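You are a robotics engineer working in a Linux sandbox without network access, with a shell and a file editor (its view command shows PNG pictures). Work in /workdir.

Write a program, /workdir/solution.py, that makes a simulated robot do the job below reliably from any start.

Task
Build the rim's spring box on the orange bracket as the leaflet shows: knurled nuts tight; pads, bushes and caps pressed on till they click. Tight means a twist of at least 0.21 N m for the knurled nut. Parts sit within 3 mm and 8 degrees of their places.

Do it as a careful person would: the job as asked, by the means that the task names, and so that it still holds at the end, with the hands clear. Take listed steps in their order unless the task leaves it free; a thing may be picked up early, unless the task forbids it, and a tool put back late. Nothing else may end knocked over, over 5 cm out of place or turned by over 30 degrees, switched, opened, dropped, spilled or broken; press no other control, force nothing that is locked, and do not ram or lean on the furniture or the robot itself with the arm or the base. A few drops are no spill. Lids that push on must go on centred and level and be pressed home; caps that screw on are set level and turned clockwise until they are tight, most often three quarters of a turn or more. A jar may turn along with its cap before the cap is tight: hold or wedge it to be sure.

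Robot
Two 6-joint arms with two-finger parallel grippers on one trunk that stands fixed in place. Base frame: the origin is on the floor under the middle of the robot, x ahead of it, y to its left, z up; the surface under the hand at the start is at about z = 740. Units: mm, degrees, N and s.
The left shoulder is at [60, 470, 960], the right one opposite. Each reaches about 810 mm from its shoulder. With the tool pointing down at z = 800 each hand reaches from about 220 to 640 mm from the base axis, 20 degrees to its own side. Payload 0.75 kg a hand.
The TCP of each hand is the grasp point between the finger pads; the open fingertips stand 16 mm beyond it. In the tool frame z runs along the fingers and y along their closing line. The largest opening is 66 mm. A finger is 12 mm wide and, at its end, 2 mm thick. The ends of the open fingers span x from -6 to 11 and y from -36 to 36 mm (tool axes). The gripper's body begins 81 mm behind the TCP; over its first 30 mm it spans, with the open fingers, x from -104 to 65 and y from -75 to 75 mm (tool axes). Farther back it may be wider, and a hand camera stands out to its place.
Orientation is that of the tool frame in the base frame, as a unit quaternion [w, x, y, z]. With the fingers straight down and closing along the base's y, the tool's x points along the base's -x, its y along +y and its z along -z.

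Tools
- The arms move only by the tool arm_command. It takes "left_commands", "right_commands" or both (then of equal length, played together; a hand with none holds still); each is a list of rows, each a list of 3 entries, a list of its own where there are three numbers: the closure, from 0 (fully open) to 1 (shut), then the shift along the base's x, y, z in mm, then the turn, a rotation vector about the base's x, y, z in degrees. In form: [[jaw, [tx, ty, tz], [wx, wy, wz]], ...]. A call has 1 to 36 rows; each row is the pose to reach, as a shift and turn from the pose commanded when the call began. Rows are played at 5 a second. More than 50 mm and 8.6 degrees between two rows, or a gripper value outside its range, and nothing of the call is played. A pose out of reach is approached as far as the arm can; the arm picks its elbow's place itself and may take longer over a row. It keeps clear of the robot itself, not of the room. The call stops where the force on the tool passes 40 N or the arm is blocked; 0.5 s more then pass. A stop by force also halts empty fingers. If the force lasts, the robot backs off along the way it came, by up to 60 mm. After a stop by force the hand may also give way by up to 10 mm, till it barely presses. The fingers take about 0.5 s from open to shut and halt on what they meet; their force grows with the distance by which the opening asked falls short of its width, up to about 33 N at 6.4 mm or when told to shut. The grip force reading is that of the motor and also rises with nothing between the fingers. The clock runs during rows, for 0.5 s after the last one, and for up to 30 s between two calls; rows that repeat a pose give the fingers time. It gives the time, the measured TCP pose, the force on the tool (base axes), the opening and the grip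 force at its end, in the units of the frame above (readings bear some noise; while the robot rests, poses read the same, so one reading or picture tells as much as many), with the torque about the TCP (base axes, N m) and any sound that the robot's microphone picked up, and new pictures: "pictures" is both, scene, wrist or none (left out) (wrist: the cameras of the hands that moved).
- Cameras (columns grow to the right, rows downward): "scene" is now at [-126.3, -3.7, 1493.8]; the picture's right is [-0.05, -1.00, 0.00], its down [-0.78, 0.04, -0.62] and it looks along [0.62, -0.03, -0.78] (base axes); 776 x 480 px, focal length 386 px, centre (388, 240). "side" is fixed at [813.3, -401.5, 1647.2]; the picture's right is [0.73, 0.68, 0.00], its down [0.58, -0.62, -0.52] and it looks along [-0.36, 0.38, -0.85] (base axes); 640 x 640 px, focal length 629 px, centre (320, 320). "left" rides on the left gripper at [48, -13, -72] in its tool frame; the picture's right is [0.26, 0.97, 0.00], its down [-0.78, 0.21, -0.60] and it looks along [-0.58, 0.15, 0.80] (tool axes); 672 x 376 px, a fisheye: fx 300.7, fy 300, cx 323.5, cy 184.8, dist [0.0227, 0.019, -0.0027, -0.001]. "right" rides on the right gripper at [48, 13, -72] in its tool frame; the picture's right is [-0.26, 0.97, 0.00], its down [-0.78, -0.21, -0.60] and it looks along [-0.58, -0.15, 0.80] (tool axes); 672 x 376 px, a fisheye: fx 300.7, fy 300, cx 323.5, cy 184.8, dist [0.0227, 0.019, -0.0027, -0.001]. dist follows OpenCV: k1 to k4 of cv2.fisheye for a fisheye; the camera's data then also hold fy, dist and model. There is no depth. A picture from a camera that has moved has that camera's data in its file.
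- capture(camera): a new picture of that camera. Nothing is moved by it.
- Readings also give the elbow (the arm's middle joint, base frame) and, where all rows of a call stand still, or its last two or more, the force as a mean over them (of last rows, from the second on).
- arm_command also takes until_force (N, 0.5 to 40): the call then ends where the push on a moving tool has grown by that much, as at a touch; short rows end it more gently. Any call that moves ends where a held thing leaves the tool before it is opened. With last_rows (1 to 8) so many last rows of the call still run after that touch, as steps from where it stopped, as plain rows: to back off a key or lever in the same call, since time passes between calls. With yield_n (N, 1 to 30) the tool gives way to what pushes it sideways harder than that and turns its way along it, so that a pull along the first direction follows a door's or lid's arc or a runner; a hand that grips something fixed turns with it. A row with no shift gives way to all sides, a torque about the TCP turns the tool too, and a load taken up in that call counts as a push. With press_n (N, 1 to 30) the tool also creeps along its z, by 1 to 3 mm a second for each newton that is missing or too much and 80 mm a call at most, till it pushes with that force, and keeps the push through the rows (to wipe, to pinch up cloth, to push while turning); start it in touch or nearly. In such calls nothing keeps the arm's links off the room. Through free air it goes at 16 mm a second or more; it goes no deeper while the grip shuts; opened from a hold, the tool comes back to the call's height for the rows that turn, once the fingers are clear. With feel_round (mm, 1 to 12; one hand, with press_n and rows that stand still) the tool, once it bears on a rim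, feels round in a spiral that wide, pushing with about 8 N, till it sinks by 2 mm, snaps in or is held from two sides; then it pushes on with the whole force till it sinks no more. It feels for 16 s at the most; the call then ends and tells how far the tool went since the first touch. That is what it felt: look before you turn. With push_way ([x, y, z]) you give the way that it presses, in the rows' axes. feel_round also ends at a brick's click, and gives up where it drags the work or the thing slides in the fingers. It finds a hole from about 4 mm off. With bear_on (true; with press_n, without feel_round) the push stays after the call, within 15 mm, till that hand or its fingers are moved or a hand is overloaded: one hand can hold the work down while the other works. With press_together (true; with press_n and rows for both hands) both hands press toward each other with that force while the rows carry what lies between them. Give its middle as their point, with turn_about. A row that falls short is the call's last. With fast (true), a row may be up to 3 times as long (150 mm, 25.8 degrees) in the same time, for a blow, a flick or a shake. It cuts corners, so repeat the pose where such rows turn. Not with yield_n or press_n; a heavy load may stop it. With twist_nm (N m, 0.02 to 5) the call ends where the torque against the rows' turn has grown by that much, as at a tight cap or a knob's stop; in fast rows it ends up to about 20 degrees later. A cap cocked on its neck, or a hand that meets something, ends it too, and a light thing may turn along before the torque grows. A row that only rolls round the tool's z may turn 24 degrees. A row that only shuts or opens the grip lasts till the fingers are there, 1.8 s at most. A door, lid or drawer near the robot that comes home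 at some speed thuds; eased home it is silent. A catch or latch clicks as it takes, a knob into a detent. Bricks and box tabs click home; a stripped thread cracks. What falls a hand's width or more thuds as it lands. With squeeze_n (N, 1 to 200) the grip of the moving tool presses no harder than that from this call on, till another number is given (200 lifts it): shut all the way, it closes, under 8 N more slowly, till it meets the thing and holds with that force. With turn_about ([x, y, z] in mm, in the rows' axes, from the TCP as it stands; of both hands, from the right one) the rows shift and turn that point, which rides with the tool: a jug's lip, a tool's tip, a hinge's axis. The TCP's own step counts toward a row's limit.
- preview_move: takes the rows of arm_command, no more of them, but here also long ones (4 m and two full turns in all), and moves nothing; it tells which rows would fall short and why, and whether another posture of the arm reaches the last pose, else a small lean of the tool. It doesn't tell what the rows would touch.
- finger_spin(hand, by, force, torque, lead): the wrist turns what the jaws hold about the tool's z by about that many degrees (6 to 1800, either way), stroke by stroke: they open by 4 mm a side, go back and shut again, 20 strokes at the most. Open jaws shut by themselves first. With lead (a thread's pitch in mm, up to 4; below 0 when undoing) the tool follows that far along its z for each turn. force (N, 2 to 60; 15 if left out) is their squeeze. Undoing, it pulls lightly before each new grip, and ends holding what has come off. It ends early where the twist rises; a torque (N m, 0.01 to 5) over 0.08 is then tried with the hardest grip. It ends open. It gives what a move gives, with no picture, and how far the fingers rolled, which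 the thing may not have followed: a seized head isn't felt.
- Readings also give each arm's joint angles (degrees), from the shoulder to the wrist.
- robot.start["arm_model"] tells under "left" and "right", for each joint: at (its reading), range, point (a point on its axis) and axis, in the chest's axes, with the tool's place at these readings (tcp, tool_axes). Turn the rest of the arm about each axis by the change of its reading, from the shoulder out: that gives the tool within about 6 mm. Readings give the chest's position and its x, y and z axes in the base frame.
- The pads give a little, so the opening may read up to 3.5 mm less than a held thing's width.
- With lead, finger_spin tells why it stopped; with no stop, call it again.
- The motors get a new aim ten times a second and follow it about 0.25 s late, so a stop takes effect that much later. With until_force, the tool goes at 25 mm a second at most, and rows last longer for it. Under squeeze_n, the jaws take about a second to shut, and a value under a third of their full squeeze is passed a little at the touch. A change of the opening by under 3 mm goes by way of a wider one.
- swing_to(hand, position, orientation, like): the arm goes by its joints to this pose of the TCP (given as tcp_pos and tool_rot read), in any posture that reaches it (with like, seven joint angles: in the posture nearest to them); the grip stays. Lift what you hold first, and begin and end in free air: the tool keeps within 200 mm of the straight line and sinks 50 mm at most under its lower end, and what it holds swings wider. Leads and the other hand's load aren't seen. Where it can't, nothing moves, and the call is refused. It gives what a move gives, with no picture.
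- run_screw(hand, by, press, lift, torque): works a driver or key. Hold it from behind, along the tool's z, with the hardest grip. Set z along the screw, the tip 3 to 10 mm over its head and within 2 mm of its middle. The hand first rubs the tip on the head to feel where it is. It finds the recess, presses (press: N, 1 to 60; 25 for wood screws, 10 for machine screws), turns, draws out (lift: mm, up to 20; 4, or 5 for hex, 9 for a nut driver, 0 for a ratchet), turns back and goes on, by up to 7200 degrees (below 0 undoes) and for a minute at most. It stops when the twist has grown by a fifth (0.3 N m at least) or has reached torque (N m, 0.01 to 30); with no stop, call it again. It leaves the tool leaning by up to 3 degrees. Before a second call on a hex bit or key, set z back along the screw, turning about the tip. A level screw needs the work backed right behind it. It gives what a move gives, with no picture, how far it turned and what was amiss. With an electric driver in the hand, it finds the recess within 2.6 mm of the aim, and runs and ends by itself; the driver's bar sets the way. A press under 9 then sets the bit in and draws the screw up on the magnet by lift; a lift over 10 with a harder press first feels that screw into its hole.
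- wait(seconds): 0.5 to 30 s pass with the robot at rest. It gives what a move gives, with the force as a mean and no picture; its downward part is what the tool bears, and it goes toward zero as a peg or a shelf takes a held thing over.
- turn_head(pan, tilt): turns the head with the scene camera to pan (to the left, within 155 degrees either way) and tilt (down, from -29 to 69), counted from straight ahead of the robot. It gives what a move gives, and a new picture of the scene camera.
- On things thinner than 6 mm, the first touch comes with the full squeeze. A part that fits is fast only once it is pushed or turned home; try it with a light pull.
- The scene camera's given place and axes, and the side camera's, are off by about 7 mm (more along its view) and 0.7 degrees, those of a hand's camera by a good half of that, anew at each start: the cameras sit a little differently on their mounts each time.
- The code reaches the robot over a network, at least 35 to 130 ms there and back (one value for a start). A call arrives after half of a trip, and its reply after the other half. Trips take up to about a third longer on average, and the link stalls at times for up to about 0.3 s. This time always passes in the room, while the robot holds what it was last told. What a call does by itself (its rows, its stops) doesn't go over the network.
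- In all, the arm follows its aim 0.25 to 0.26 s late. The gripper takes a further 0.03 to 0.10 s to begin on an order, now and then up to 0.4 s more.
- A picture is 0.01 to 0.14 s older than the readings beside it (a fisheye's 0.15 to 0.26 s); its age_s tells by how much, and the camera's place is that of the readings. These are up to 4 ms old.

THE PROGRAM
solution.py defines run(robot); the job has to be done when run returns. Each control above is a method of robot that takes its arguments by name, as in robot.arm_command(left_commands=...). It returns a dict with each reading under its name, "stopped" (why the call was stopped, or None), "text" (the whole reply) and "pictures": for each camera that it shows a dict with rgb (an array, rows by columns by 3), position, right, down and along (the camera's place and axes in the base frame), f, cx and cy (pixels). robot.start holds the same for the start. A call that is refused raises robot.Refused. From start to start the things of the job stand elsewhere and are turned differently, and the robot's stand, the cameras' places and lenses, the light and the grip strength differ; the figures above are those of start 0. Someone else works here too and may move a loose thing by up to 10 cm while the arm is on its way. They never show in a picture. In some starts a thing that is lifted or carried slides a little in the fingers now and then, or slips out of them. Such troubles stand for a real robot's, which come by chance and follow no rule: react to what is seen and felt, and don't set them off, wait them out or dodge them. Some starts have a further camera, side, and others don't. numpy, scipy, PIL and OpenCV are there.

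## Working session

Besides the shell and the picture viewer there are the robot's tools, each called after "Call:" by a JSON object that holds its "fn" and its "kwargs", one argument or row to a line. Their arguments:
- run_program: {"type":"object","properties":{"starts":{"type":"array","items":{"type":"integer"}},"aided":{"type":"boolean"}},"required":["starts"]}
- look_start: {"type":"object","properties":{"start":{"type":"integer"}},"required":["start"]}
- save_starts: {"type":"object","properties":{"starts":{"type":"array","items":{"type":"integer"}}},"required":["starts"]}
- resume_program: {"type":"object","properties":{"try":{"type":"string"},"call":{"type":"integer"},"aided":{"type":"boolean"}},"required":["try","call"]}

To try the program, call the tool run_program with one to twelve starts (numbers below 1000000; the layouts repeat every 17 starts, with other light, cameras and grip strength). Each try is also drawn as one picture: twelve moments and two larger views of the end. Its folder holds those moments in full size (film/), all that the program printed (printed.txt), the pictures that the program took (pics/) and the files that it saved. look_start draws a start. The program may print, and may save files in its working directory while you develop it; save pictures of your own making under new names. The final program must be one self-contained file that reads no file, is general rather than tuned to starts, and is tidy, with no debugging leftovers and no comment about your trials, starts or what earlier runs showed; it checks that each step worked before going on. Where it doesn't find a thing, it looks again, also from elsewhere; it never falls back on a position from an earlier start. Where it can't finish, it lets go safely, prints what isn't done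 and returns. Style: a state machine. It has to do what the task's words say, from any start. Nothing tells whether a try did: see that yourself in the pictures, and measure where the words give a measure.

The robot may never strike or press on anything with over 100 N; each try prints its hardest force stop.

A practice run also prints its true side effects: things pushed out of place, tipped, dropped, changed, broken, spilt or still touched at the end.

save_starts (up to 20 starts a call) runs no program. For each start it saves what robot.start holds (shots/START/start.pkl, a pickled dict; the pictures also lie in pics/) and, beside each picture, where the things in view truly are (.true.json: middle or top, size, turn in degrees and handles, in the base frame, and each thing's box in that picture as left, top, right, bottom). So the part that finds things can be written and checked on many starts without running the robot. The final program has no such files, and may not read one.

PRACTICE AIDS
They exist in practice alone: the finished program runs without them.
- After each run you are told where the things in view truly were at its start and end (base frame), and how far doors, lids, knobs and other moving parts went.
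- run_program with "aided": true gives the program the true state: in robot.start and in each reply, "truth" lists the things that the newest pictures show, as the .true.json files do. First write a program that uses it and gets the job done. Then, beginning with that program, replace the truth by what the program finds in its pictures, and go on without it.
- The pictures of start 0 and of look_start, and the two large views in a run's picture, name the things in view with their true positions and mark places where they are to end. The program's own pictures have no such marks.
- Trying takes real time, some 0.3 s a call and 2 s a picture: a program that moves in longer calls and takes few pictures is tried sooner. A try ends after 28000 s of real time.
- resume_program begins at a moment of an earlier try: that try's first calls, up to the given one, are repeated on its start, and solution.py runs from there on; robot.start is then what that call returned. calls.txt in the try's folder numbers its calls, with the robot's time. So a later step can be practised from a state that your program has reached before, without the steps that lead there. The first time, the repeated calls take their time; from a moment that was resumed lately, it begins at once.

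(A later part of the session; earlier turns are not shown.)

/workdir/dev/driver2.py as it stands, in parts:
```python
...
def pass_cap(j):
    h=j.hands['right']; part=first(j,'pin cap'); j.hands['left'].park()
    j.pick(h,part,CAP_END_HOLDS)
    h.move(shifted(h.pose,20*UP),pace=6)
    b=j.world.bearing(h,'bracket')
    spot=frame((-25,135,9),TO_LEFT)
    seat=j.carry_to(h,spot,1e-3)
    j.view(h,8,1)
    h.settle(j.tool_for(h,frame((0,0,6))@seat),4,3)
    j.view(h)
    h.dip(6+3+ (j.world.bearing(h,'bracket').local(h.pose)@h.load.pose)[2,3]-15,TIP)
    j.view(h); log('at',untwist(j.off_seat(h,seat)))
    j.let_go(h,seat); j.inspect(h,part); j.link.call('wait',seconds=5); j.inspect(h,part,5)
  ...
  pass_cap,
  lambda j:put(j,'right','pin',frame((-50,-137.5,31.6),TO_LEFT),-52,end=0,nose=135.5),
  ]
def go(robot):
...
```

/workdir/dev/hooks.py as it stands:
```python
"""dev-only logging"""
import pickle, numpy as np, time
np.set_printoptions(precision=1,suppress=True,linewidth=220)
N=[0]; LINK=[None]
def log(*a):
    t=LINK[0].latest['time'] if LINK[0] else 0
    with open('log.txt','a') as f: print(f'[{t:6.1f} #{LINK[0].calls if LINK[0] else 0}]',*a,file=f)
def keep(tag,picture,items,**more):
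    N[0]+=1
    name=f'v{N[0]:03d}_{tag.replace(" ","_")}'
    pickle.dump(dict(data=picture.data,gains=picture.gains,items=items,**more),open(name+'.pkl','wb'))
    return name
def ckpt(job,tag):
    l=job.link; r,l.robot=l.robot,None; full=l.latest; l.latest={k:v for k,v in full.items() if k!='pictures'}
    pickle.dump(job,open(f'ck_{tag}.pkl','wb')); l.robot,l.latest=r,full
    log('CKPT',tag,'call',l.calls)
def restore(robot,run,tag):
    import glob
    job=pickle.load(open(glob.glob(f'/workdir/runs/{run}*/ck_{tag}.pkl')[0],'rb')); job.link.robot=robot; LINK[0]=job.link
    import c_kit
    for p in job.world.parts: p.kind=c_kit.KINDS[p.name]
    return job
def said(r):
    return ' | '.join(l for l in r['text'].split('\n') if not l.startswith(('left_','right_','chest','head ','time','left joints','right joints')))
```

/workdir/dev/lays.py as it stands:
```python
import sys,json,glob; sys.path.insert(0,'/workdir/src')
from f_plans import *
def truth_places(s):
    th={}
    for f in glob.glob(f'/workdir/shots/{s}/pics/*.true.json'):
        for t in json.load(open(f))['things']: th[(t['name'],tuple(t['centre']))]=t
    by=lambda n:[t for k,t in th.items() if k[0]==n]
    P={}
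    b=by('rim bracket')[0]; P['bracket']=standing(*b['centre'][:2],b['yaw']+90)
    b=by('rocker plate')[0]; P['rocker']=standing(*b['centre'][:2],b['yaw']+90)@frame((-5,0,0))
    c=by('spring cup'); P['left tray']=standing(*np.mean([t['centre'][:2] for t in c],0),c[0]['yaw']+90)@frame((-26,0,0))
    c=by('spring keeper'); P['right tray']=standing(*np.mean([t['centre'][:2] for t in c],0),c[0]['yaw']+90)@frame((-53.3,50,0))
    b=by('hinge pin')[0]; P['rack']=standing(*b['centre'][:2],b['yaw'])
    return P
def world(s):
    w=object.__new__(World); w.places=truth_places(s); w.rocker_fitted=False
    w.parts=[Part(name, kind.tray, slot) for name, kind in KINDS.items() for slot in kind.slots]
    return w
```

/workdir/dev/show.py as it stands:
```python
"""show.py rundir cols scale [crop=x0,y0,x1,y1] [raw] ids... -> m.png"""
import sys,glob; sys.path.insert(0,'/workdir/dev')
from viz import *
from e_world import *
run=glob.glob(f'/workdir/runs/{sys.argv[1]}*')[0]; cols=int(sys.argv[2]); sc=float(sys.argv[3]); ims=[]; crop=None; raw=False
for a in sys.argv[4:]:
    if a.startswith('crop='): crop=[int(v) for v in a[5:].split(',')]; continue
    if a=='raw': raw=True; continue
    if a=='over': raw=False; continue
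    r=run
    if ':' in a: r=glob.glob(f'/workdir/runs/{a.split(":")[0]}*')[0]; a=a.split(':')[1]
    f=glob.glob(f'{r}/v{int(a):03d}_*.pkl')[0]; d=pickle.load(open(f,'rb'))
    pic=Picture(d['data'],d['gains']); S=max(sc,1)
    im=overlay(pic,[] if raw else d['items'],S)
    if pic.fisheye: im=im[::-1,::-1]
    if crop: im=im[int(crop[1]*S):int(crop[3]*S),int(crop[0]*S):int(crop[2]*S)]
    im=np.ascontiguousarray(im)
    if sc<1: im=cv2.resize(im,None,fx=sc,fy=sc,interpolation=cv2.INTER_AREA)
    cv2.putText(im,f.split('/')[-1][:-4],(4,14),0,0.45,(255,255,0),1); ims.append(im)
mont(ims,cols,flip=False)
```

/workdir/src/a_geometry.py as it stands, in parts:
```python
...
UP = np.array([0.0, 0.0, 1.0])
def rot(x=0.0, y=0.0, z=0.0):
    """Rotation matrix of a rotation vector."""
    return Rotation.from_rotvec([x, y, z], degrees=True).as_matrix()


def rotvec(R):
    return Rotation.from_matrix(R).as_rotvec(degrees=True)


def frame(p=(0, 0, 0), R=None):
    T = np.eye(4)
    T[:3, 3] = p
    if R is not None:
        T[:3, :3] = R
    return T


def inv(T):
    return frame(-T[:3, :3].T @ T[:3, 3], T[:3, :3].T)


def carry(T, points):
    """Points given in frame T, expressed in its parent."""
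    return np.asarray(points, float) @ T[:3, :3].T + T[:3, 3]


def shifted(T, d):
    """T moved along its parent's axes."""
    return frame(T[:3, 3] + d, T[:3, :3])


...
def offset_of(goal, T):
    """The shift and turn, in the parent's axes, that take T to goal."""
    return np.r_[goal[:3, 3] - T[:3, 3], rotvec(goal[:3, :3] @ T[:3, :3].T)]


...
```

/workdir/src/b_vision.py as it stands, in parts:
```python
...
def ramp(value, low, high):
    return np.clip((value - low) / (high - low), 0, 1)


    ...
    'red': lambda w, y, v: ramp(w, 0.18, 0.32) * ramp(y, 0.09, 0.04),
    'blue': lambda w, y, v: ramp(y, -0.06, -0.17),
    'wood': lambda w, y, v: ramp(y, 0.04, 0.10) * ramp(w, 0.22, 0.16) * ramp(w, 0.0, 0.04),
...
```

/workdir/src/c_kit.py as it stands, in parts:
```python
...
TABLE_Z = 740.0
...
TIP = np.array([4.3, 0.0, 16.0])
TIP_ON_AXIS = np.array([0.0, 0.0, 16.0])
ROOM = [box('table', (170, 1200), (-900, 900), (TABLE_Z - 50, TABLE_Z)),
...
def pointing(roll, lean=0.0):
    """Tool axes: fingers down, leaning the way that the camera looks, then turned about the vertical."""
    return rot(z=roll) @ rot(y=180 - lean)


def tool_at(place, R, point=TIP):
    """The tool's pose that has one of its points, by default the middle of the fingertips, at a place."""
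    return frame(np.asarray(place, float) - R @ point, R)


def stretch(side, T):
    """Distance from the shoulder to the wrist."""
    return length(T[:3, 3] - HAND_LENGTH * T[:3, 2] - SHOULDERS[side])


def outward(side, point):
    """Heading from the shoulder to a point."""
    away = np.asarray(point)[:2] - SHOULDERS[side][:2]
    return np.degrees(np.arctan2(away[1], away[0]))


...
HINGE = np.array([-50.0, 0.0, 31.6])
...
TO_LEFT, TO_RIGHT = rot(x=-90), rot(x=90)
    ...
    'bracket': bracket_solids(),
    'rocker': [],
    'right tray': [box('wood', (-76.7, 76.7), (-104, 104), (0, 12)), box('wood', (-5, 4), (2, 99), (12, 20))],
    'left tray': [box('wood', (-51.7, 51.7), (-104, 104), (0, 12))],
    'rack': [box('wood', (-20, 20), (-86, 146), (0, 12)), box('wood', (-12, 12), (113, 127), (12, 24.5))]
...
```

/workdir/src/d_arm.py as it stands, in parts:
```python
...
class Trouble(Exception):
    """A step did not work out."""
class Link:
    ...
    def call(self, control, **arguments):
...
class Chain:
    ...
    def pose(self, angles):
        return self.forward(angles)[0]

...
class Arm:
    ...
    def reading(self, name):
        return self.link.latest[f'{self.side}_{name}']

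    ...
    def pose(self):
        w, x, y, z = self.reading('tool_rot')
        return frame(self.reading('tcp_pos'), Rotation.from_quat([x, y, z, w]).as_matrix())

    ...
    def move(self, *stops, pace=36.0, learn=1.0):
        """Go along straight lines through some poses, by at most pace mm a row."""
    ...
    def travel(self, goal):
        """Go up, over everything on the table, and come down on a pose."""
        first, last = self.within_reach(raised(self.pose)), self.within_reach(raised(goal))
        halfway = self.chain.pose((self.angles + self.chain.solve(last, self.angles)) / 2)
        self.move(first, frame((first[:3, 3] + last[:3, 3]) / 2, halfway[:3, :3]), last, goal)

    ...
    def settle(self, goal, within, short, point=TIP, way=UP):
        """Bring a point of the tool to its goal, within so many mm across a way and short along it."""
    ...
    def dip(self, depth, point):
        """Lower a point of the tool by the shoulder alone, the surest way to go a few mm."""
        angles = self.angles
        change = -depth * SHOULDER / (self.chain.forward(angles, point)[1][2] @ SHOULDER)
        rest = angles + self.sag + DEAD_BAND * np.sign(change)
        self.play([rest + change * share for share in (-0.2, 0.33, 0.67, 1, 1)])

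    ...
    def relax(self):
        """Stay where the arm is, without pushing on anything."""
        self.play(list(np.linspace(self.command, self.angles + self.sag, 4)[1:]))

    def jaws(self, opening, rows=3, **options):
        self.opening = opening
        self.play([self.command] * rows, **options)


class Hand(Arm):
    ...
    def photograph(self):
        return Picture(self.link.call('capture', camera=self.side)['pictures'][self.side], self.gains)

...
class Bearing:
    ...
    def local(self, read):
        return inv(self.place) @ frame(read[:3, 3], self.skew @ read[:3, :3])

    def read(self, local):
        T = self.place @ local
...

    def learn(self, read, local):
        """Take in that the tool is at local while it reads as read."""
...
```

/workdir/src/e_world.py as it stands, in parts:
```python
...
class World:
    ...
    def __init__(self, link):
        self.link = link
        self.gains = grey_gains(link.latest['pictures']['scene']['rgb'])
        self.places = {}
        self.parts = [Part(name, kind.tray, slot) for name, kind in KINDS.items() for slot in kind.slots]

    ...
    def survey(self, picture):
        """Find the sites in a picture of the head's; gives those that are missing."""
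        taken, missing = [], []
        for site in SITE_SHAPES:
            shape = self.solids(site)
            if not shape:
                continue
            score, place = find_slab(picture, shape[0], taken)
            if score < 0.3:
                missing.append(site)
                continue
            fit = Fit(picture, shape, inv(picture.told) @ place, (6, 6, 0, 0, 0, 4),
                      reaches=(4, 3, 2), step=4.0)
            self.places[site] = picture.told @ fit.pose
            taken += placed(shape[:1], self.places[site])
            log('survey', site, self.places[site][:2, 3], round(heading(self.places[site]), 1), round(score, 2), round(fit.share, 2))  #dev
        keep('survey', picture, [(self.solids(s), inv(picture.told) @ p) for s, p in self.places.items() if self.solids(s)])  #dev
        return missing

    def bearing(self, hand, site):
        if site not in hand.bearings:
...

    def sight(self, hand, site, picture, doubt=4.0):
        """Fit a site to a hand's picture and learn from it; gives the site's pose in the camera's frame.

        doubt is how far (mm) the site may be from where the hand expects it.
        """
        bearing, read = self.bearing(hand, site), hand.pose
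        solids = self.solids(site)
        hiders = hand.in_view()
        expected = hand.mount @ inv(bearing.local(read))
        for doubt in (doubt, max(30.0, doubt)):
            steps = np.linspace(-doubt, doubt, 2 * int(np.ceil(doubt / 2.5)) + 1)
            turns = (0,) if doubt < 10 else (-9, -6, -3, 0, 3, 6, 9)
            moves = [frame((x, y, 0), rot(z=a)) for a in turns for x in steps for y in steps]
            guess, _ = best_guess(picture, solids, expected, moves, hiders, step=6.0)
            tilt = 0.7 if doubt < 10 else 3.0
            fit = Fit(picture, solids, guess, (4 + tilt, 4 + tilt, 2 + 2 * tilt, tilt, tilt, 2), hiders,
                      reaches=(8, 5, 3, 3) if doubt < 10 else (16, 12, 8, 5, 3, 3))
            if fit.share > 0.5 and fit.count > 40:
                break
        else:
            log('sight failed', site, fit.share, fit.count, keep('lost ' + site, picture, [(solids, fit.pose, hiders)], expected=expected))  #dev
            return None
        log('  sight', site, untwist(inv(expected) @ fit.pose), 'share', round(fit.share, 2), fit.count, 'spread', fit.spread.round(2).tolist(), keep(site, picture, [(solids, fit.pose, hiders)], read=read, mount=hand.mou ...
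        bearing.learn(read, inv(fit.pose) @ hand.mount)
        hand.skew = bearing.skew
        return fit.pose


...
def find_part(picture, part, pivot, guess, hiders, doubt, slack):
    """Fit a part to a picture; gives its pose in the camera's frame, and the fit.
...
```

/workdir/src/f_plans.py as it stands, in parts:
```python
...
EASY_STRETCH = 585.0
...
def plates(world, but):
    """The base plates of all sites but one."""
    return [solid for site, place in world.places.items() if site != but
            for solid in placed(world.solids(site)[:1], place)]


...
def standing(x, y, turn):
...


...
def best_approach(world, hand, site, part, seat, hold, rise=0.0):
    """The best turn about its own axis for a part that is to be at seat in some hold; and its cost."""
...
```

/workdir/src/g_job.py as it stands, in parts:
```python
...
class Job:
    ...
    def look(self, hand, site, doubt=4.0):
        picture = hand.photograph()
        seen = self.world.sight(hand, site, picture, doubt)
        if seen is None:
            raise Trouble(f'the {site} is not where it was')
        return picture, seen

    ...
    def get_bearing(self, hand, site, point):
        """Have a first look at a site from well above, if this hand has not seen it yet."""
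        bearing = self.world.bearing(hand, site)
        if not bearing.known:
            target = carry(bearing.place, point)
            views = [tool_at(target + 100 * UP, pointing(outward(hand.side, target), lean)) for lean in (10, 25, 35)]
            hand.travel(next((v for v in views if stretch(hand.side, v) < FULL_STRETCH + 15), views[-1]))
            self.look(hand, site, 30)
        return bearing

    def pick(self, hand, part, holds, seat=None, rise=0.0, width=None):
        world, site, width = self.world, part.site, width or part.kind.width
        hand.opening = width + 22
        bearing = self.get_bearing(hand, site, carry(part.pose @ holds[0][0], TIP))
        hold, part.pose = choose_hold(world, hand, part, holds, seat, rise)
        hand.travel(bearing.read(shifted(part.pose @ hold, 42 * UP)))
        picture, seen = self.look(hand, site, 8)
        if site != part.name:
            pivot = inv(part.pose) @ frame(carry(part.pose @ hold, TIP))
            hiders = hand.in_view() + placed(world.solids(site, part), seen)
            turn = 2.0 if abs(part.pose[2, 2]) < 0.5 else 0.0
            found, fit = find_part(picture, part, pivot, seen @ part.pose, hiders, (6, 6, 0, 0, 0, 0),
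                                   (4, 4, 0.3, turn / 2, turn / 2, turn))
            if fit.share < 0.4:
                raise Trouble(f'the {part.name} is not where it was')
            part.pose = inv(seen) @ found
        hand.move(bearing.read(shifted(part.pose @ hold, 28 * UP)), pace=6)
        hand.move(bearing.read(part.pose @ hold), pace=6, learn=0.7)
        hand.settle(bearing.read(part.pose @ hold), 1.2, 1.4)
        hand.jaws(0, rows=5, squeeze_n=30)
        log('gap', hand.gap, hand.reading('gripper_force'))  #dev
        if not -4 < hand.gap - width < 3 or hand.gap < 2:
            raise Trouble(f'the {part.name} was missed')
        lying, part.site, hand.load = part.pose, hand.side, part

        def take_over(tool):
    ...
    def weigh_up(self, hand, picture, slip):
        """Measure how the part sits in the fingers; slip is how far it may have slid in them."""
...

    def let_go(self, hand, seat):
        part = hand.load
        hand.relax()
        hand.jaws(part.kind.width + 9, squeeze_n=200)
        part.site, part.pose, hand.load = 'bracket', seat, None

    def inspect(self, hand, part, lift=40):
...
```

Call:
{"fn": "resume_program", "kwargs": {
  "try": "022_start0",
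  "call": 274
}}

```text
start 0: the program ran to its end; ended at 435 s after 3 calls; force stops 0; side effects: none; picture: runs/025_start0/film.png
truly, at the start (base frame, mm): rim bracket middle [587.0, 13.0, 794.0], turned -82.0 degrees; rocker plate middle [647.0, 245.0, 754.0], turned -95.0 degrees; hinge pin middle [671.0, -267.0, 770.0], turned 0.0 degrees; spring cup middle [471.0, 290.0, 757.0], turned -117.0 degrees; coil spring middle [574.0, -196.0, 774.0], turned -99.0 degrees; spring keeper middle [559.0, -295.0, 758.0], turned -99.0 degrees; keeper washer middle [521.0, -188.0, 761.0], turned -99.0 degrees; spring cup middle [448.0, 245.0, 757.0], turned -117.0 degrees; coil spring middle [566.0, -245.0, 774.0], turned -29.0 degrees; spring keeper middle [551.0, -344.0, 758.0], turned -99.0 degrees; keeper washer middle [514.0, -238.0, 761.0], turned -99.0 degrees; pin cap middle [670.0, -147.0, 770.0], turned 0.0 degrees; bump pad middle [447.0, 358.0, 760.0], turned -117.0 degrees; mounting bush middle [402.0, 269.0, 759.0], turned -117.0 degrees; knurled nut middle [507.0, -287.0, 758.0], turned -99.0 degrees; thread cap middle [463.0, -230.0, 759.0], turned -99.0 degrees
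truly, at the end (base frame, mm): rim bracket middle [304.0, -4.0, 794.0], turned -87.0 degrees; rocker plate middle [309.0, -5.0, 775.0], turned -88.0 degrees; hinge pin middle [671.0, -267.0, 770.0], turned 0.0 degrees; spring cup middle [471.0, 289.0, 757.0], turned -117.0 degrees; coil spring middle [574.0, -196.0, 774.0], turned -99.0 degrees; spring keeper middle [559.0, -295.0, 758.0], turned -99.0 degrees; keeper washer middle [521.0, -188.0, 761.0], turned -99.0 degrees; spring cup middle [448.0, 245.0, 757.0], turned -117.0 degrees; coil spring middle [566.0, -245.0, 774.0], turned -29.0 degrees; spring keeper middle [551.0, -344.0, 758.0], turned -99.0 degrees; keeper washer middle [514.0, -238.0, 761.0], turned -99.0 degrees; pin cap middle [670.0, -147.0, 770.0], turned 0.0 degrees; bump pad middle [364.0, -31.0, 753.0], turned 96.0 degrees; mounting bush middle [353.0, -76.0, 748.0], turned -128.0 degrees; knurled nut middle [507.0, -287.0, 758.0], turned -99.0 degrees; thread cap middle [463.0, -230.0, 759.0], turned -99.0 degrees
```

```bash
cd /workdir; W=200 ./L 025 . "survey|play" | head -90
```

```text
274 ==== STEP 8
277 sight failed rack 0.22807017543859648 52 v001_lost_rack
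277 Traceback (most recent call last):
 try: go(robot)
 log('==== STEP',k); STEPS[k](j); ckpt(j,k+1)
 j.pick(h,part,CAP_END_HOLDS)
 bearing = self.get_bearing(hand, site, carry(part.pose @ holds[0][0], TIP))
 self.look(hand, site, 30)
 raise Trouble(f'the {site} is not where it was')
d_arm.Trouble: the rack is not where it was
```

```bash
cd /workdir; python3 dev/show.py 025 1 2 1
```

```text
(no output)
```

View /workdir/m.png

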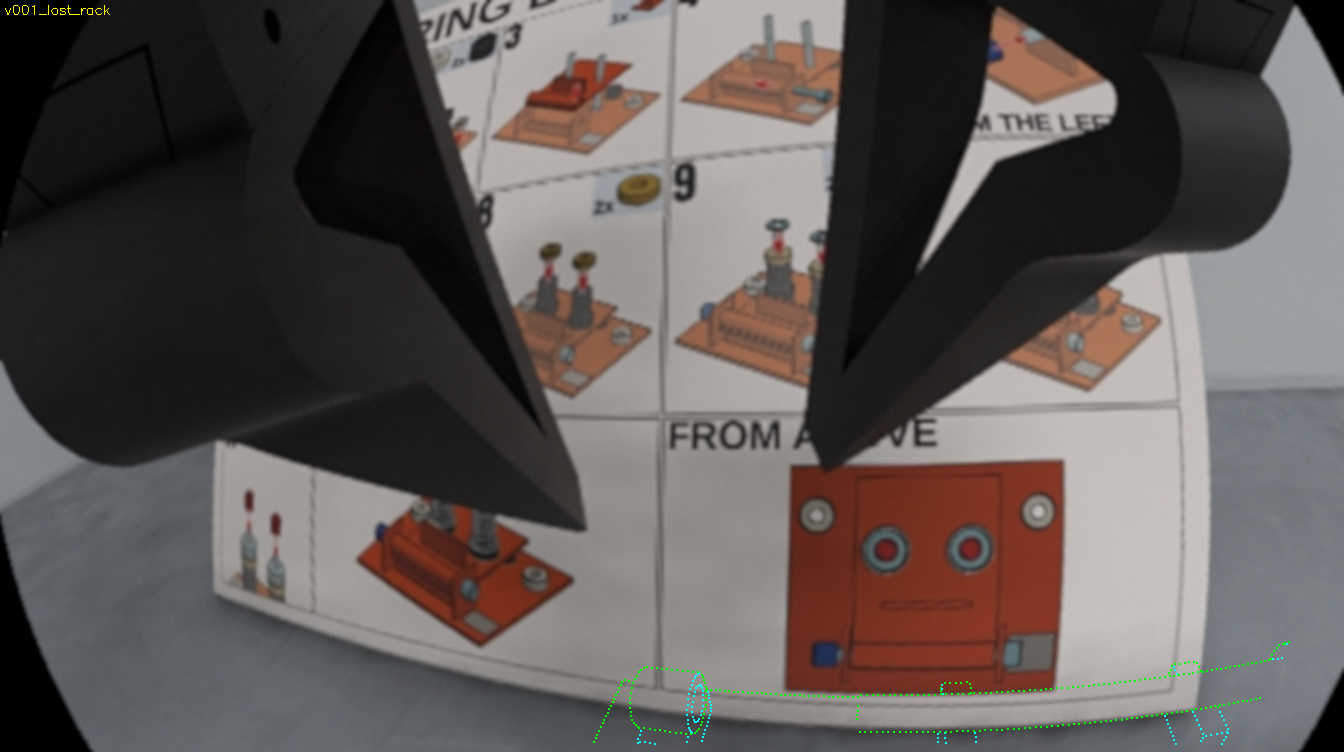

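```bash
cd /workdir; python3 - <<'E'
p='src/g_job.py'; s=open(p).read()
s=s.replace("""views = [tool_at(target + 100 * UP, pointing(outward(hand.side, target), lean)) for lean in (10, 25, 35)]
            hand.travel(next((v for v in views if stretch(hand.side, v) < FULL_STRETCH + 15), views[-1]))""",
"""views = [tool_at(target, pointing(outward(hand.side, target), lean), (-5, 0, 115)) for lean in range(0, 46, 5)]
            hand.travel(next((v for v in views if stretch(hand.side, v) < EASY_STRETCH), views[-1]))""")
s=s.replace("hand.travel(bearing.read(shifted(part.pose @ hold, 42 * UP)))","hand.travel(bearing.read(part.pose @ hold @ frame(-42 * UP)))")
s=s.replace("hand.move(bearing.read(shifted(part.pose @ hold, 28 * UP)), pace=6)","hand.move(bearing.read(part.pose @ hold @ frame(-28 * UP)), pace=6)")
open(p,'w').write(s)
E
```

```text
(no output)
```

Call:
{"fn": "resume_program", "kwargs": {
  "try": "022_start0",
  "call": 274
}}

```text
start 0: the program ran to its end; ended at 454 s after 12 calls; force stops 0; side effects: sb pin cap is still touched; picture: runs/026_start0/film.png
truly, at the start (base frame, mm): rim bracket middle [587.0, 13.0, 794.0], turned -82.0 degrees; rocker plate middle [647.0, 245.0, 754.0], turned -95.0 degrees; hinge pin middle [671.0, -267.0, 770.0], turned 0.0 degrees; spring cup middle [471.0, 290.0, 757.0], turned -117.0 degrees; coil spring middle [574.0, -196.0, 774.0], turned -99.0 degrees; spring keeper middle [559.0, -295.0, 758.0], turned -99.0 degrees; keeper washer middle [521.0, -188.0, 761.0], turned -99.0 degrees; spring cup middle [448.0, 245.0, 757.0], turned -117.0 degrees; coil spring middle [566.0, -245.0, 774.0], turned -29.0 degrees; spring keeper middle [551.0, -344.0, 758.0], turned -99.0 degrees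; keeper washer middle [514.0, -238.0, 761.0], turned -99.0 degrees; pin cap middle [670.0, -147.0, 770.0], turned 0.0 degrees; bump pad middle [447.0, 358.0, 760.0], turned -117.0 degrees; mounting bush middle [402.0, 269.0, 759.0], turned -117.0 degrees; knurled nut middle [507.0, -287.0, 758.0], turned -99.0 degrees; thread cap middle [463.0, -230.0, 759.0], turned -99.0 degrees
truly, at the end (base frame, mm): rim bracket middle [304.0, -4.0, 794.0], turned -87.0 degrees; rocker plate middle [309.0, -5.0, 775.0], turned -88.0 degrees; hinge pin middle [671.0, -267.0, 770.0], turned 0.0 degrees; spring cup middle [471.0, 289.0, 757.0], turned -117.0 degrees; coil spring middle [574.0, -196.0, 774.0], turned -99.0 degrees; spring keeper middle [559.0, -295.0, 758.0], turned -99.0 degrees; keeper washer middle [521.0, -188.0, 761.0], turned -99.0 degrees; spring cup middle [448.0, 245.0, 757.0], turned -117.0 degrees; coil spring middle [566.0, -245.0, 774.0], turned -29.0 degrees; spring keeper middle [551.0, -344.0, 758.0], turned -99.0 degrees; keeper washer middle [514.0, -238.0, 761.0], turned -99.0 degrees; pin cap middle [669.0, -148.0, 787.0], turned 2.0 degrees; bump pad middle [364.0, -31.0, 753.0], turned 96.0 degrees; mounting bush middle [353.0, -76.0, 748.0], turned -128.0 degrees; knurled nut middle [507.0, -287.0, 758.0], turned -99.0 degrees; thread cap middle [463.0, -230.0, 759.0], turned -99.0 degrees
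```

```bash
cd /workdir; W=200 ./L 026 . "survey|play" | head -90
```

```text
274 ==== STEP 8
277 sight rack [-19.6 -3.4 -3.5 1.4 1.2 -0.3] share 0.9 330 v001_rack
277 hold pin cap tool [0. -42. 0.] [13, 20, 15]
279 sight rack [-1.5 -2.9 -1.1 -0.6 0.2 -0.4] share 0.83 312 v002_rack
279 part pin cap [-0.2 -0. -0. -0.2 -0. -0.6] share 0.95 70 v003_pin_cap
281 settle [-1.7 -0.6 -0.9] 1.8 -0.9 tilt 0.3
282 settle [1.8 0.7 4.3] 1.9 4.3 tilt 1.0
283 settle [0.6 1.2 0.7] 1.3 0.7 tilt 0.4
284 gap 16.3 33.0
284 off [1.8 -0.6 0.]
285 sight rack [-1.5 1.4 0. 0.1 0.6 -0.1] share 0.78 272 v004_rack
285 off [2.4 0.8 -0.7]
285 part pin cap [-0.7 -0.1 -0.1 0. 0. -0.] share 0.49 36 v005_pin_cap
285 part pin cap [-0.7 -0.1 -0.1 0. 0. -0.] share 0.46 34 v006_pin_cap
286 Traceback (most recent call last):
 try: go(robot)
 log('==== STEP',k); STEPS[k](j); ckpt(j,k+1)
 seat=j.carry_to(h,spot,1e-3)
 log('place', rotvec((seat @ inv(part.pose))[:3, :3] @ pointing(0).T), round(cost)) #dev
OverflowError: cannot convert float infinity to integer
```

```bash
cd /workdir; python3 dev/show.py 026 2 1 1 2 3 5; cat > dev/t_cap.py <<'E'
from lays import *
import f_plans
class H:
    def __init__(s,side): s.side=side; s.bearings={}; s.offset=np.zeros(3); s.skew=np.eye(3)
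w=world(0); w.places['bracket']=standing(310,-5,0)
part=[p for p in w.parts if p.name=='pin cap'][0]
[p for p in w.parts if p.name=='rocker'][0].site='bracket'; [p for p in w.parts if p.name=='rocker'][0].pose=frame((0,0,20)); del w.places['rocker']
for x,y in [(-25,135),(125,0),(130,40),(130,-30),(150,0),(160,20)]:
  for a in (0,30,60,90,-30,-60):
    spot=frame((x,y,9),rot(z=a)@TO_LEFT)
    r=best_approach(w,H('right'),'bracket',part,spot,CAP_END_HOLDS[0][0])
    l=best_approach(w,H('left'),'bracket',part,spot,CAP_SIDE_HOLDS[0][0])
    print(x,y,a,np.round([r[1],l[1]]),rotvec((r[0]@CAP_END_HOLDS[0][0])[:3,:3]@pointing(0).T),rotvec((l[0]@CAP_SIDE_HOLDS[0][0])[:3,:3]@pointing(0).T))
E
python3 dev/t_cap.py
```

```text
-25 135 0 [inf  6.] [0. 0. 0.] [-15.7 -15.7 -89. ]
-25 135 30 [332.   9.] [  6.3 -23.4  29.6] [-15.8 -15.  -58.3]
-25 135 60 [11. 25.] [  9.4 -16.3  59.5] [-28.3 -13.  -25.1]
-25 135 90 [  7. 385.] [ 18.8 -18.8  88.6] [ -0. -20.  -0.]
-25 135 -30 [inf  7.] [  0.   0. -30.] [ -20.9  -12.1 -118.6]
-25 135 -60 [153.   8.] [ 15.7  27.2 -58.6] [ -26.1   -7.  -148. ]
125 0 0 [7. 6.] [  0. -18.   0.] [-15.7 -15.7 -89. ]
125 0 30 [ 4. 12.] [  3.1 -11.7  29.9] [-15.8 -15.  -58.3]
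125 0 60 [ 3. 15.] [  6.3 -10.9  59.8] [-16.8 -16.3 -27.5]
125 0 90 [ 4. 16.] [ 9.4 -9.4 89.6] [-11.9 -19.9   2.1]
125 0 -30 [inf 11.] [  0.   0. -30.] [ -20.9  -12.1 -118.6]
125 0 -60 [13. 22.] [ 12.6  21.8 -59.1] [ -22.   -22.6 -149.4]
130 40 0 [13.  6.] [  0. -36.   0.] [-15.7 -15.7 -89. ]
130 40 30 [9. 5.] [  4.7 -17.6  29.8] [-10.5 -18.1 -59.4]
130 40 60 [13.  6.] [  6.3 -10.9  59.8] [ -5.2 -19.5 -29.7]
130 40 90 [ 7. 23.] [ 18.8 -18.8  88.6] [-17.8 -19.8   3.1]
130 40 -30 [inf  7.] [  0.   0. -30.] [ -20.9  -12.1 -118.6]
130 40 -60 [inf 16.] [  0.  -0. -60.] [ -24.1  -14.8 -148.9]
130 -30 0 [4. 7.] [  0. -12.   0.] [-15.7 -15.7 -89. ]
130 -30 30 [2. 5.] [ 1.6 -5.9 30. ] [-10.5 -18.1 -59.4]
130 -30 60 [2. 6.] [ 3.1 -5.4 59.9] [ -5.2 -19.5 -29.7]
130 -30 90 [ 3. 27.] [ 4.7 -4.7 89.9] [ -5.9 -20.    1. ]
130 -30 -30 [ 9. 17.] [ -1.6  -5.9 -30. ] [ -13.7  -24.6 -120.2]
130 -30 -60 [ 8. 28.] [  6.3  10.9 -59.8] [ -17.7  -38.4 -149.4]
150 0 0 [8. 6.] [  0. -24.   0.] [-15.7 -15.7 -89. ]
150 0 30 [5. 5.] [  4.7 -17.6  29.8] [-10.5 -18.1 -59.4]
150 0 60 [5. 6.] [  6.3 -10.9  59.8] [ -5.2 -19.5 -29.7]
150 0 90 [6. 8.] [ 14.1 -14.1  89.2] [ -0. -20.  -0.]
150 0 -30 [inf 15.] [  0.   0. -30.] [ -17.4  -18.3 -119.5]
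150 0 -60 [28. 27.] [ 22.   38.  -57.2] [ -19.9  -30.5 -149.6]
160 20 0 [12.  6.] [  0. -36.   0.] [-15.7 -15.7 -89. ]
160 20 30 [7. 5.] [  6.3 -23.4  29.6] [-10.5 -18.1 -59.4]
160 20 60 [6. 6.] [ 12.6 -21.8  59.1] [ -5.2 -19.5 -29.7]
160 20 90 [8. 6.] [ 18.8 -18.8  88.6] [ -0. -20.  -0.]
160 20 -30 [inf 13.] [  0.   0. -30.] [ -17.4  -18.3 -119.5]
160 20 -60 [inf 25.] [  0.  -0. -60.] [ -19.9  -30.5 -149.6]
```

View /workdir/m.png

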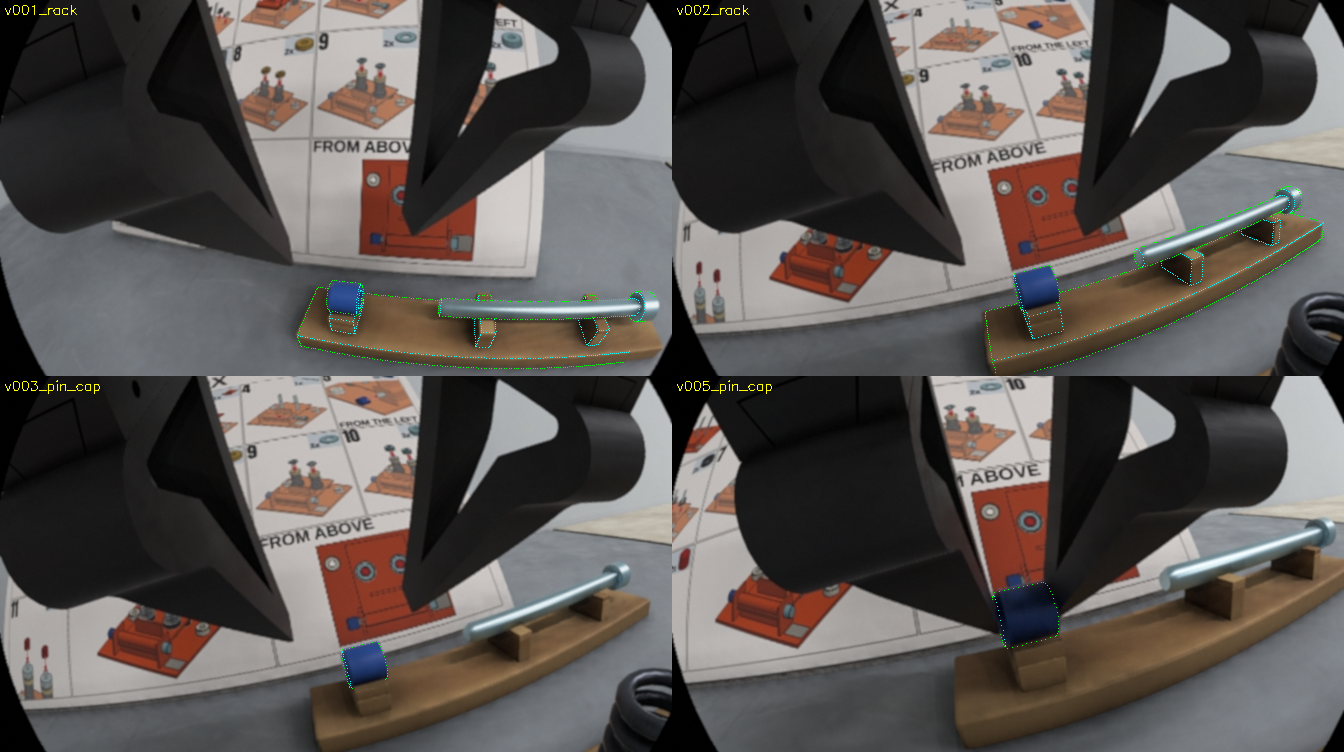

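```bash
cd /workdir; python3 - <<'E'
p='src/c_kit.py'; s=open(p).read()
s=s.replace("    'rocker': [],\n","    'rocker': [],\n    'table': [],\n")
open(p,'w').write(s)
p='src/e_world.py'; s=open(p).read()
s=s.replace("self.places = {}","self.places = {'table': frame(TABLE_Z * UP)}")
s=s.replace("            if not shape:\n                continue\n            score, place","            if not shape or site == 'table':\n                continue\n            score, place")
s=s.replace("""        for doubt in (doubt, max(30.0, doubt)):
""","""        if site == 'table':
            return expected
        for doubt in (doubt, max(30.0, doubt)):
""")
s=s.replace("""        bearing.learn(read, inv(fit.pose) @ hand.mount)
        hand.skew = bearing.skew
""","""        fresh = not bearing.known
        bearing.learn(read, inv(fit.pose) @ hand.mount)
        hand.skew = bearing.skew
        hand.offset = np.where([fresh, fresh, True], (bearing.place - self.places[site])[:3, 3], hand.offset)
        hand.bearings.pop('table', None)
""")
open(p,'w').write(s)
p='src/f_plans.py'; s=open(p).read()
s=s.replace("if site != but\n","if site not in (but, 'table')\n")
open(p,'w').write(s)
p='src/g_job.py'; s=open(p).read()
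s=s.replace("        if not bearing.known:\n            target","        if not bearing.known and site != 'table':\n            target")
s=s.replace("""            found, fit = find_part(picture, part, pivot, seen @ part.pose, hiders, (6, 6, 0, 0, 0, 0),
                                   (4, 4, 0.3, turn / 2, turn / 2, turn))
            if fit.share < 0.4:
                raise Trouble(f'the {part.name} is not where it was')
            part.pose = inv(seen) @ found
""","""            doubt, slack = (6, 6, 0, 0, 0, 0), (4, 4, 0.3, turn / 2, turn / 2, turn)
            if site == 'table':
                doubt, slack = (27, 27, 0, 0, 0, 3 * turn), (20, 20, 2, turn / 4, turn / 4, 4 * turn)
            found, fit = find_part(picture, part, pivot, seen @ part.pose, hiders, doubt, slack)
            if fit.share < 0.4:
                raise Trouble(f'the {part.name} is not where it was')
            part.pose = inv(seen) @ found
""")
s=s.replace("""    def let_go(self, hand, seat):
        part = hand.load
        hand.relax()
        hand.jaws(part.kind.width + 9, squeeze_n=200)
        part.site, part.pose, hand.load = 'bracket', seat, None
""","""    def let_go(self, hand, seat, site='bracket'):
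        part = hand.load
        hand.relax()
        hand.jaws(part.kind.width + 9, squeeze_n=200)
        part.site, part.pose, hand.load = site, seat, None

    def lay_down(self, hand, spot):
        \"\"\"Put the held part on the table, at a pose in the table's frame.\"\"\"
        part = hand.load
        spot, _ = best_approach(self.world, hand, 'table', part, spot, inv(part.pose))
        tool = self.world.bearing(hand, 'table').read(spot @ inv(part.pose))
        hand.travel(shifted(tool, 35 * UP))
        self.weigh_up(hand, hand.photograph(), 2.0)
        hand.settle(shifted(tool, 10 * UP), 5, 3)
        hand.dip(hand.pose[2, 3] - tool[2, 3] + 5, TIP)
        log('laid', offset_of(hand.pose, tool), hand.reading('force'))  #dev
        self.let_go(hand, spot, 'table')
        hand.move(hand.pose @ frame(-40 * UP), pace=8)

    def drive_pin(self, hand, pin, to):
        \"\"\"Push the pin by its head with the shut fingertips, till the head is at a y.\"\"\"
        bearing = self.world.bearing(hand, 'bracket')

        def tool(y):
            return bearing.read(tool_at((HINGE[0], y, HINGE[2]), pointing(112, 32), FRONT_OF_TIP))

        head = pin.pose[1, 3]
        hand.opening = 0
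        hand.move(shifted(hand.pose, 20 * UP), shifted(tool(head - 14), 40 * UP))
        self.look(hand, 'bracket', 8)
        hand.settle(tool(head - 14), 2, 2.5)
        for y in np.linspace(head, to, int((to - head) / 25) + 2)[1:]:
            hand.move(tool(y), pace=5, learn=0.3)
            pin.pose[1, 3] = carry(bearing.local(hand.pose), FRONT_OF_TIP)[1]
            self.look(hand, 'bracket')
            log('drive', y, carry(bearing.local(hand.pose), FRONT_OF_TIP), hand.reading('force'))  #dev
""")
open(p,'w').write(s)
p='src/c_kit.py'; s=open(p).read()
s=s.replace("TIP_ON_AXIS = ","FRONT_OF_TIP = np.array([-0.7, 0.0, 16.0])\nTIP_ON_AXIS = ",1)
open(p,'w').write(s)
p='src/b_vision.py'; s=open(p).read()
s=s.replace("ramp(y, -0.06, -0.17)","ramp(y, -0.05, -0.13)")
open(p,'w').write(s)
p='dev/driver2.py'; s=open(p).read()
a=s.index("    b=j.world.bearing(h,'bracket')\n    spot"); b=s.index("STEPS=")
s=s[:a]+"""    j.lay_down(h,inv(j.world.places['table'])@j.world.places['bracket']@frame((135,-10,9),rot(z=30)@TO_LEFT))
    for k in range(2):
        pic=h.photograph(); keep('cap',pic,[]); j.link.call('wait',seconds=5)
def drive(j):
    pin=[p for p in j.world.parts if p.name=='pin'][0]
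    j.drive_pin(j.hands['right'],pin,-64.5)
"""+s[b:]
s=s.replace("nose=135.5),\n","nose=135.5),drive,\n").replace("STOP=10","STOP=11")
open(p,'w').write(s)
p='dev/hooks.py'; s=open(p).read()
s=s.replace("    return job\ndef said","    job.world.places.setdefault('table',c_kit.frame((0,0,740)))\n    return job\ndef said")
open(p,'w').write(s)
E
cp dev/driver2.py solution.py
```

```text
(no output)
```

Call:
{"fn": "resume_program", "kwargs": {
  "try": "022_start0",
  "call": 274
}}

```text
start 0: the program ran to its end; ended at 497 s after 32 calls; force stops 0; side effects: sb pin is still touched; picture: runs/027_start0/film.png
truly, at the start (base frame, mm): rim bracket middle [587.0, 13.0, 794.0], turned -82.0 degrees; rocker plate middle [647.0, 245.0, 754.0], turned -95.0 degrees; hinge pin middle [671.0, -267.0, 770.0], turned 0.0 degrees; spring cup middle [471.0, 290.0, 757.0], turned -117.0 degrees; coil spring middle [574.0, -196.0, 774.0], turned -99.0 degrees; spring keeper middle [559.0, -295.0, 758.0], turned -99.0 degrees; keeper washer middle [521.0, -188.0, 761.0], turned -99.0 degrees; spring cup middle [448.0, 245.0, 757.0], turned -117.0 degrees; coil spring middle [566.0, -245.0, 774.0], turned -29.0 degrees; spring keeper middle [551.0, -344.0, 758.0], turned -99.0 degrees; keeper washer middle [514.0, -238.0, 761.0], turned -99.0 degrees; pin cap middle [670.0, -147.0, 770.0], turned 0.0 degrees; bump pad middle [447.0, 358.0, 760.0], turned -117.0 degrees; mounting bush middle [402.0, 269.0, 759.0], turned -117.0 degrees; knurled nut middle [507.0, -287.0, 758.0], turned -99.0 degrees; thread cap middle [463.0, -230.0, 759.0], turned -99.0 degrees
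truly, at the end (base frame, mm): rim bracket middle [304.0, -4.0, 794.0], turned -87.0 degrees; rocker plate middle [309.0, -5.0, 775.0], turned -88.0 degrees; hinge pin middle [670.0, -267.0, 770.0], turned 0.0 degrees; spring cup middle [471.0, 289.0, 757.0], turned -117.0 degrees; coil spring middle [574.0, -196.0, 774.0], turned -99.0 degrees; spring keeper middle [559.0, -295.0, 758.0], turned -99.0 degrees; keeper washer middle [521.0, -188.0, 761.0], turned -99.0 degrees; spring cup middle [448.0, 245.0, 757.0], turned -117.0 degrees; coil spring middle [566.0, -245.0, 774.0], turned -29.0 degrees; spring keeper middle [551.0, -344.0, 758.0], turned -99.0 degrees; keeper washer middle [514.0, -238.0, 761.0], turned -99.0 degrees; pin cap middle [426.0, -1.0, 749.0], turned 33.0 degrees; bump pad middle [364.0, -31.0, 753.0], turned 96.0 degrees; mounting bush middle [353.0, -76.0, 748.0], turned -128.0 degrees; knurled nut middle [507.0, -287.0, 758.0], turned -99.0 degrees; thread cap middle [463.0, -230.0, 759.0], turned -99.0 degrees
```

```bash
cd /workdir; W=200 ./L 027 "gap" "survey|play" | head -120
```

```text
284 gap 16.4 33.1
284 off [1.3 -0.4 -0.5]
285 sight rack [-1.3 1.5 0.9 0.2 0.6 -0.3] share 0.81 287 v004_rack
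285 off [0.6 0.9 -1.7]
285 part pin cap [-0.6 -0.1 -0.1 0. -0. -0.] share 0.46 34 v005_pin_cap
285 part pin cap [-0.7 -0.1 -0.1 0. -0. -0.] share 0.46 34 v006_pin_cap
288 part pin cap [-0.3 -0.1 0.2 0. -0. -0.] share 0.86 64 v007_pin_cap
288 settle [-1.6 1.1 29.5] 2.0 29.5 tilt 0.3
289 settle [1.5 0.8 -0.1] 1.7 -0.1 tilt 0.3
290 laid [0.2 -1.5 0.5 -0.2 0.6 -0.1] [0.1, 0.2, 7.5]
297 CKPT 9 call 297
297 ==== STEP 9
297 hold pin tool [-18.8 -18.8 88.6] [10, 16, 25]
299 sight rack [1.9 2.4 1. 0.4 -0.5 0.3] share 0.85 280 v010_rack
299 part pin [-0. 0.2 -0. -0.5 -0. -0.3] share 0.96 252 v011_pin
301 settle [1. 1.8 1.2] 2.1 1.2 tilt 0.6
302 settle [-1.1 -0.3 -2.6] 1.1 -2.6 tilt 0.4
303 settle [-2.2 -1.3 -1.3] 2.5 -1.3 tilt 0.5
304 settle [-0.6 -0.3 -0.3] 0.6 -0.3 tilt 0.3
305 gap 9.1 33.3
305 off [0.8 -1.1 0.]
306 sight failed rack 0.45864661654135336 61 v012_lost_rack
306 Traceback (most recent call last):
 try: go(robot)
 log('==== STEP',k); STEPS[k](j); ckpt(j,k+1)
 lambda j:put(j,'right','pin',frame((-50,-137.5,31.6),TO_LEFT),-52,end=0,nose=135.5),drive,
 j.pick(h,part,part.kind.holds,seat,rise)
 picture, seen = self.look(hand, site)
 raise Trouble(f'the {site} is not where it was')
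d_arm.Trouble: the rack is not where it was
```

```bash
cd /workdir; python3 dev/show.py 027 2 1 7 9 10 12
```

```text
(no output)
```

View /workdir/m.png

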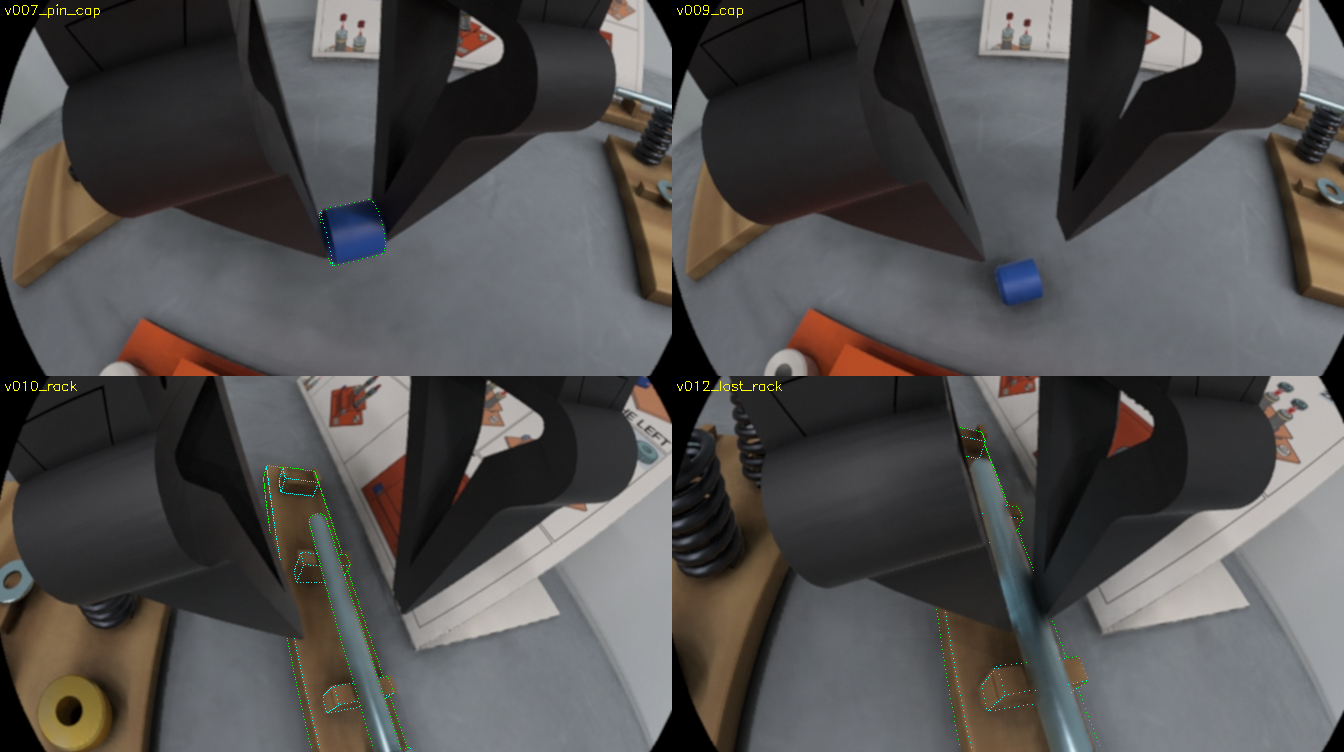

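```bash
cd /workdir; python3 - <<'E'
p='src/g_job.py'; s=open(p).read()
s=s.replace("""            picture, seen = self.look(hand, site)
            take_over(inv(seen) @ hand.mount)
            self.weigh_up(hand, picture, 0.3)
""","""            picture = hand.photograph()
            if part.name != 'pin' and world.sight(hand, site, picture) is not None:
                take_over(bearing.local(hand.pose))
            self.weigh_up(hand, picture, 0.5)
""")
open(p,'w').write(s)
E
sed -i "s/^RESUME=.*/RESUME=('027_start0',9,9)/" dev/driver2.py; cp dev/driver2.py solution.py
```

```text
(no output)
```

Call:
{"fn": "resume_program", "kwargs": {
  "try": "027_start0",
  "call": 297
}}

```text
start 0: the program ran to its end; ended at 517 s after 19 calls; force stops 0; side effects: sb pin is still touched; picture: runs/028_start0/film.png
truly, at the start (base frame, mm): rim bracket middle [587.0, 13.0, 794.0], turned -82.0 degrees; rocker plate middle [647.0, 245.0, 754.0], turned -95.0 degrees; hinge pin middle [671.0, -267.0, 770.0], turned 0.0 degrees; spring cup middle [471.0, 290.0, 757.0], turned -117.0 degrees; coil spring middle [574.0, -196.0, 774.0], turned -99.0 degrees; spring keeper middle [559.0, -295.0, 758.0], turned -99.0 degrees; keeper washer middle [521.0, -188.0, 761.0], turned -99.0 degrees; spring cup middle [448.0, 245.0, 757.0], turned -117.0 degrees; coil spring middle [566.0, -245.0, 774.0], turned -29.0 degrees; spring keeper middle [551.0, -344.0, 758.0], turned -99.0 degrees; keeper washer middle [514.0, -238.0, 761.0], turned -99.0 degrees; pin cap middle [670.0, -147.0, 770.0], turned 0.0 degrees; bump pad middle [447.0, 358.0, 760.0], turned -117.0 degrees; mounting bush middle [402.0, 269.0, 759.0], turned -117.0 degrees; knurled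 nut middle [507.0, -287.0, 758.0], turned -99.0 degrees; thread cap middle [463.0, -230.0, 759.0], turned -99.0 degrees
truly, at the end (base frame, mm): rim bracket middle [304.0, -4.0, 794.0], turned -87.0 degrees; rocker plate middle [309.0, -5.0, 775.0], turned -88.0 degrees; hinge pin middle [256.0, -137.0, 772.0], turned 2.0 degrees; spring cup middle [471.0, 289.0, 757.0], turned -117.0 degrees; coil spring middle [574.0, -196.0, 774.0], turned -99.0 degrees; spring keeper middle [559.0, -295.0, 758.0], turned -99.0 degrees; keeper washer middle [521.0, -188.0, 761.0], turned -99.0 degrees; spring cup middle [448.0, 245.0, 757.0], turned -117.0 degrees; coil spring middle [566.0, -245.0, 774.0], turned -29.0 degrees; spring keeper middle [551.0, -344.0, 758.0], turned -99.0 degrees; keeper washer middle [514.0, -238.0, 761.0], turned -99.0 degrees; pin cap middle [431.0, 2.0, 749.0], turned 32.0 degrees; bump pad middle [364.0, -31.0, 753.0], turned 96.0 degrees; mounting bush middle [353.0, -76.0, 748.0], turned -128.0 degrees; knurled nut middle [507.0, -287.0, 758.0], turned -99.0 degrees; thread cap middle [463.0, -230.0, 759.0], turned -99.0 degrees
```

```bash
cd /workdir; W=200 ./L 028 "gap" "survey|play" | head -120
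```

```text
304 gap 9.2 32.7
304 off [-0.8 -1. 0.1]
305 part pin [0.2 -0.1 -0.4 -0. -0.7 0.2] share 0.89 228 v003_pin
306 place [-0.6 0.6 90.2] 1
308 sight bracket [9.6 -2.5 3.4 -0.3 -2.1 -1.4] share 0.83 126 v004_bracket
308 part pin [1. -0. -1.2 -0. 0.5 0.1] share 0.71 180 v005_pin
308 settle [-3.6 -8. 33.3] 33.5 7.8 tilt 1.9
309 settle [-1.8 1.9 1.] 2.0 -2.0 tilt 0.4
310 sight bracket [0.3 -2.3 1.1 -0. 0. -0.7] share 0.86 66 v006_bracket
310 part pin [-0.1 0.4 0.1 0.1 -0.7 -0.3] share 0.89 225 v007_pin
310 line up 2.1 6.4 [-1.4 -0.8 0.]
310 settle [-1.9 0.5 0.6] 2.0 -0.6 tilt 1.6
311 settle [-0. -0.2 0.3] 0.3 0.2 tilt 0.5
312 sight bracket [0.8 -0.4 -0.8 -0.2 0. -0.5] share 0.98 44 v008_bracket
312 part pin [-0. 0.1 0. 0. -0.5 0.] share 0.88 223 v009_pin
312 line up 1.6 7.4 [-0.1 -1.1 0.]
312 settle [-0.4 -0.4 1.5] 1.6 0.4 tilt 1.1
313 settle [0.7 -4.9 0.1] 0.5 5.0 tilt 0.3
314 settle [1.3 -0.1 0.5] 1.4 0.2 tilt 0.2
315 settle [-0.5 -0.7 0.3] 0.6 0.7 tilt 0.4
316 sight failed bracket 0.8611111111111112 31 v010_lost_bracket
316 Traceback (most recent call last):
 try: go(robot)
 log('==== STEP',k); STEPS[k](j); ckpt(j,k+1)
 lambda j:put(j,'right','pin',frame((-50,-137.5,31.6),TO_LEFT),-52,end=0,nose=135.5),drive,
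 j.engage(h,seat,rise,nose)
 self.line_up(hand, seat, rise, nose)
 self.view(hand)
 self.weigh_up(hand, hand.photograph() if hidden else self.look(hand, 'bracket', doubt)[0], slip)
 raise Trouble(f'the {site} is not where it was')
d_arm.Trouble: the bracket is not where it was
```

```bash
cd /workdir; python3 dev/show.py 028 2 1 4 6 9 10
```

```text
(no output)
```

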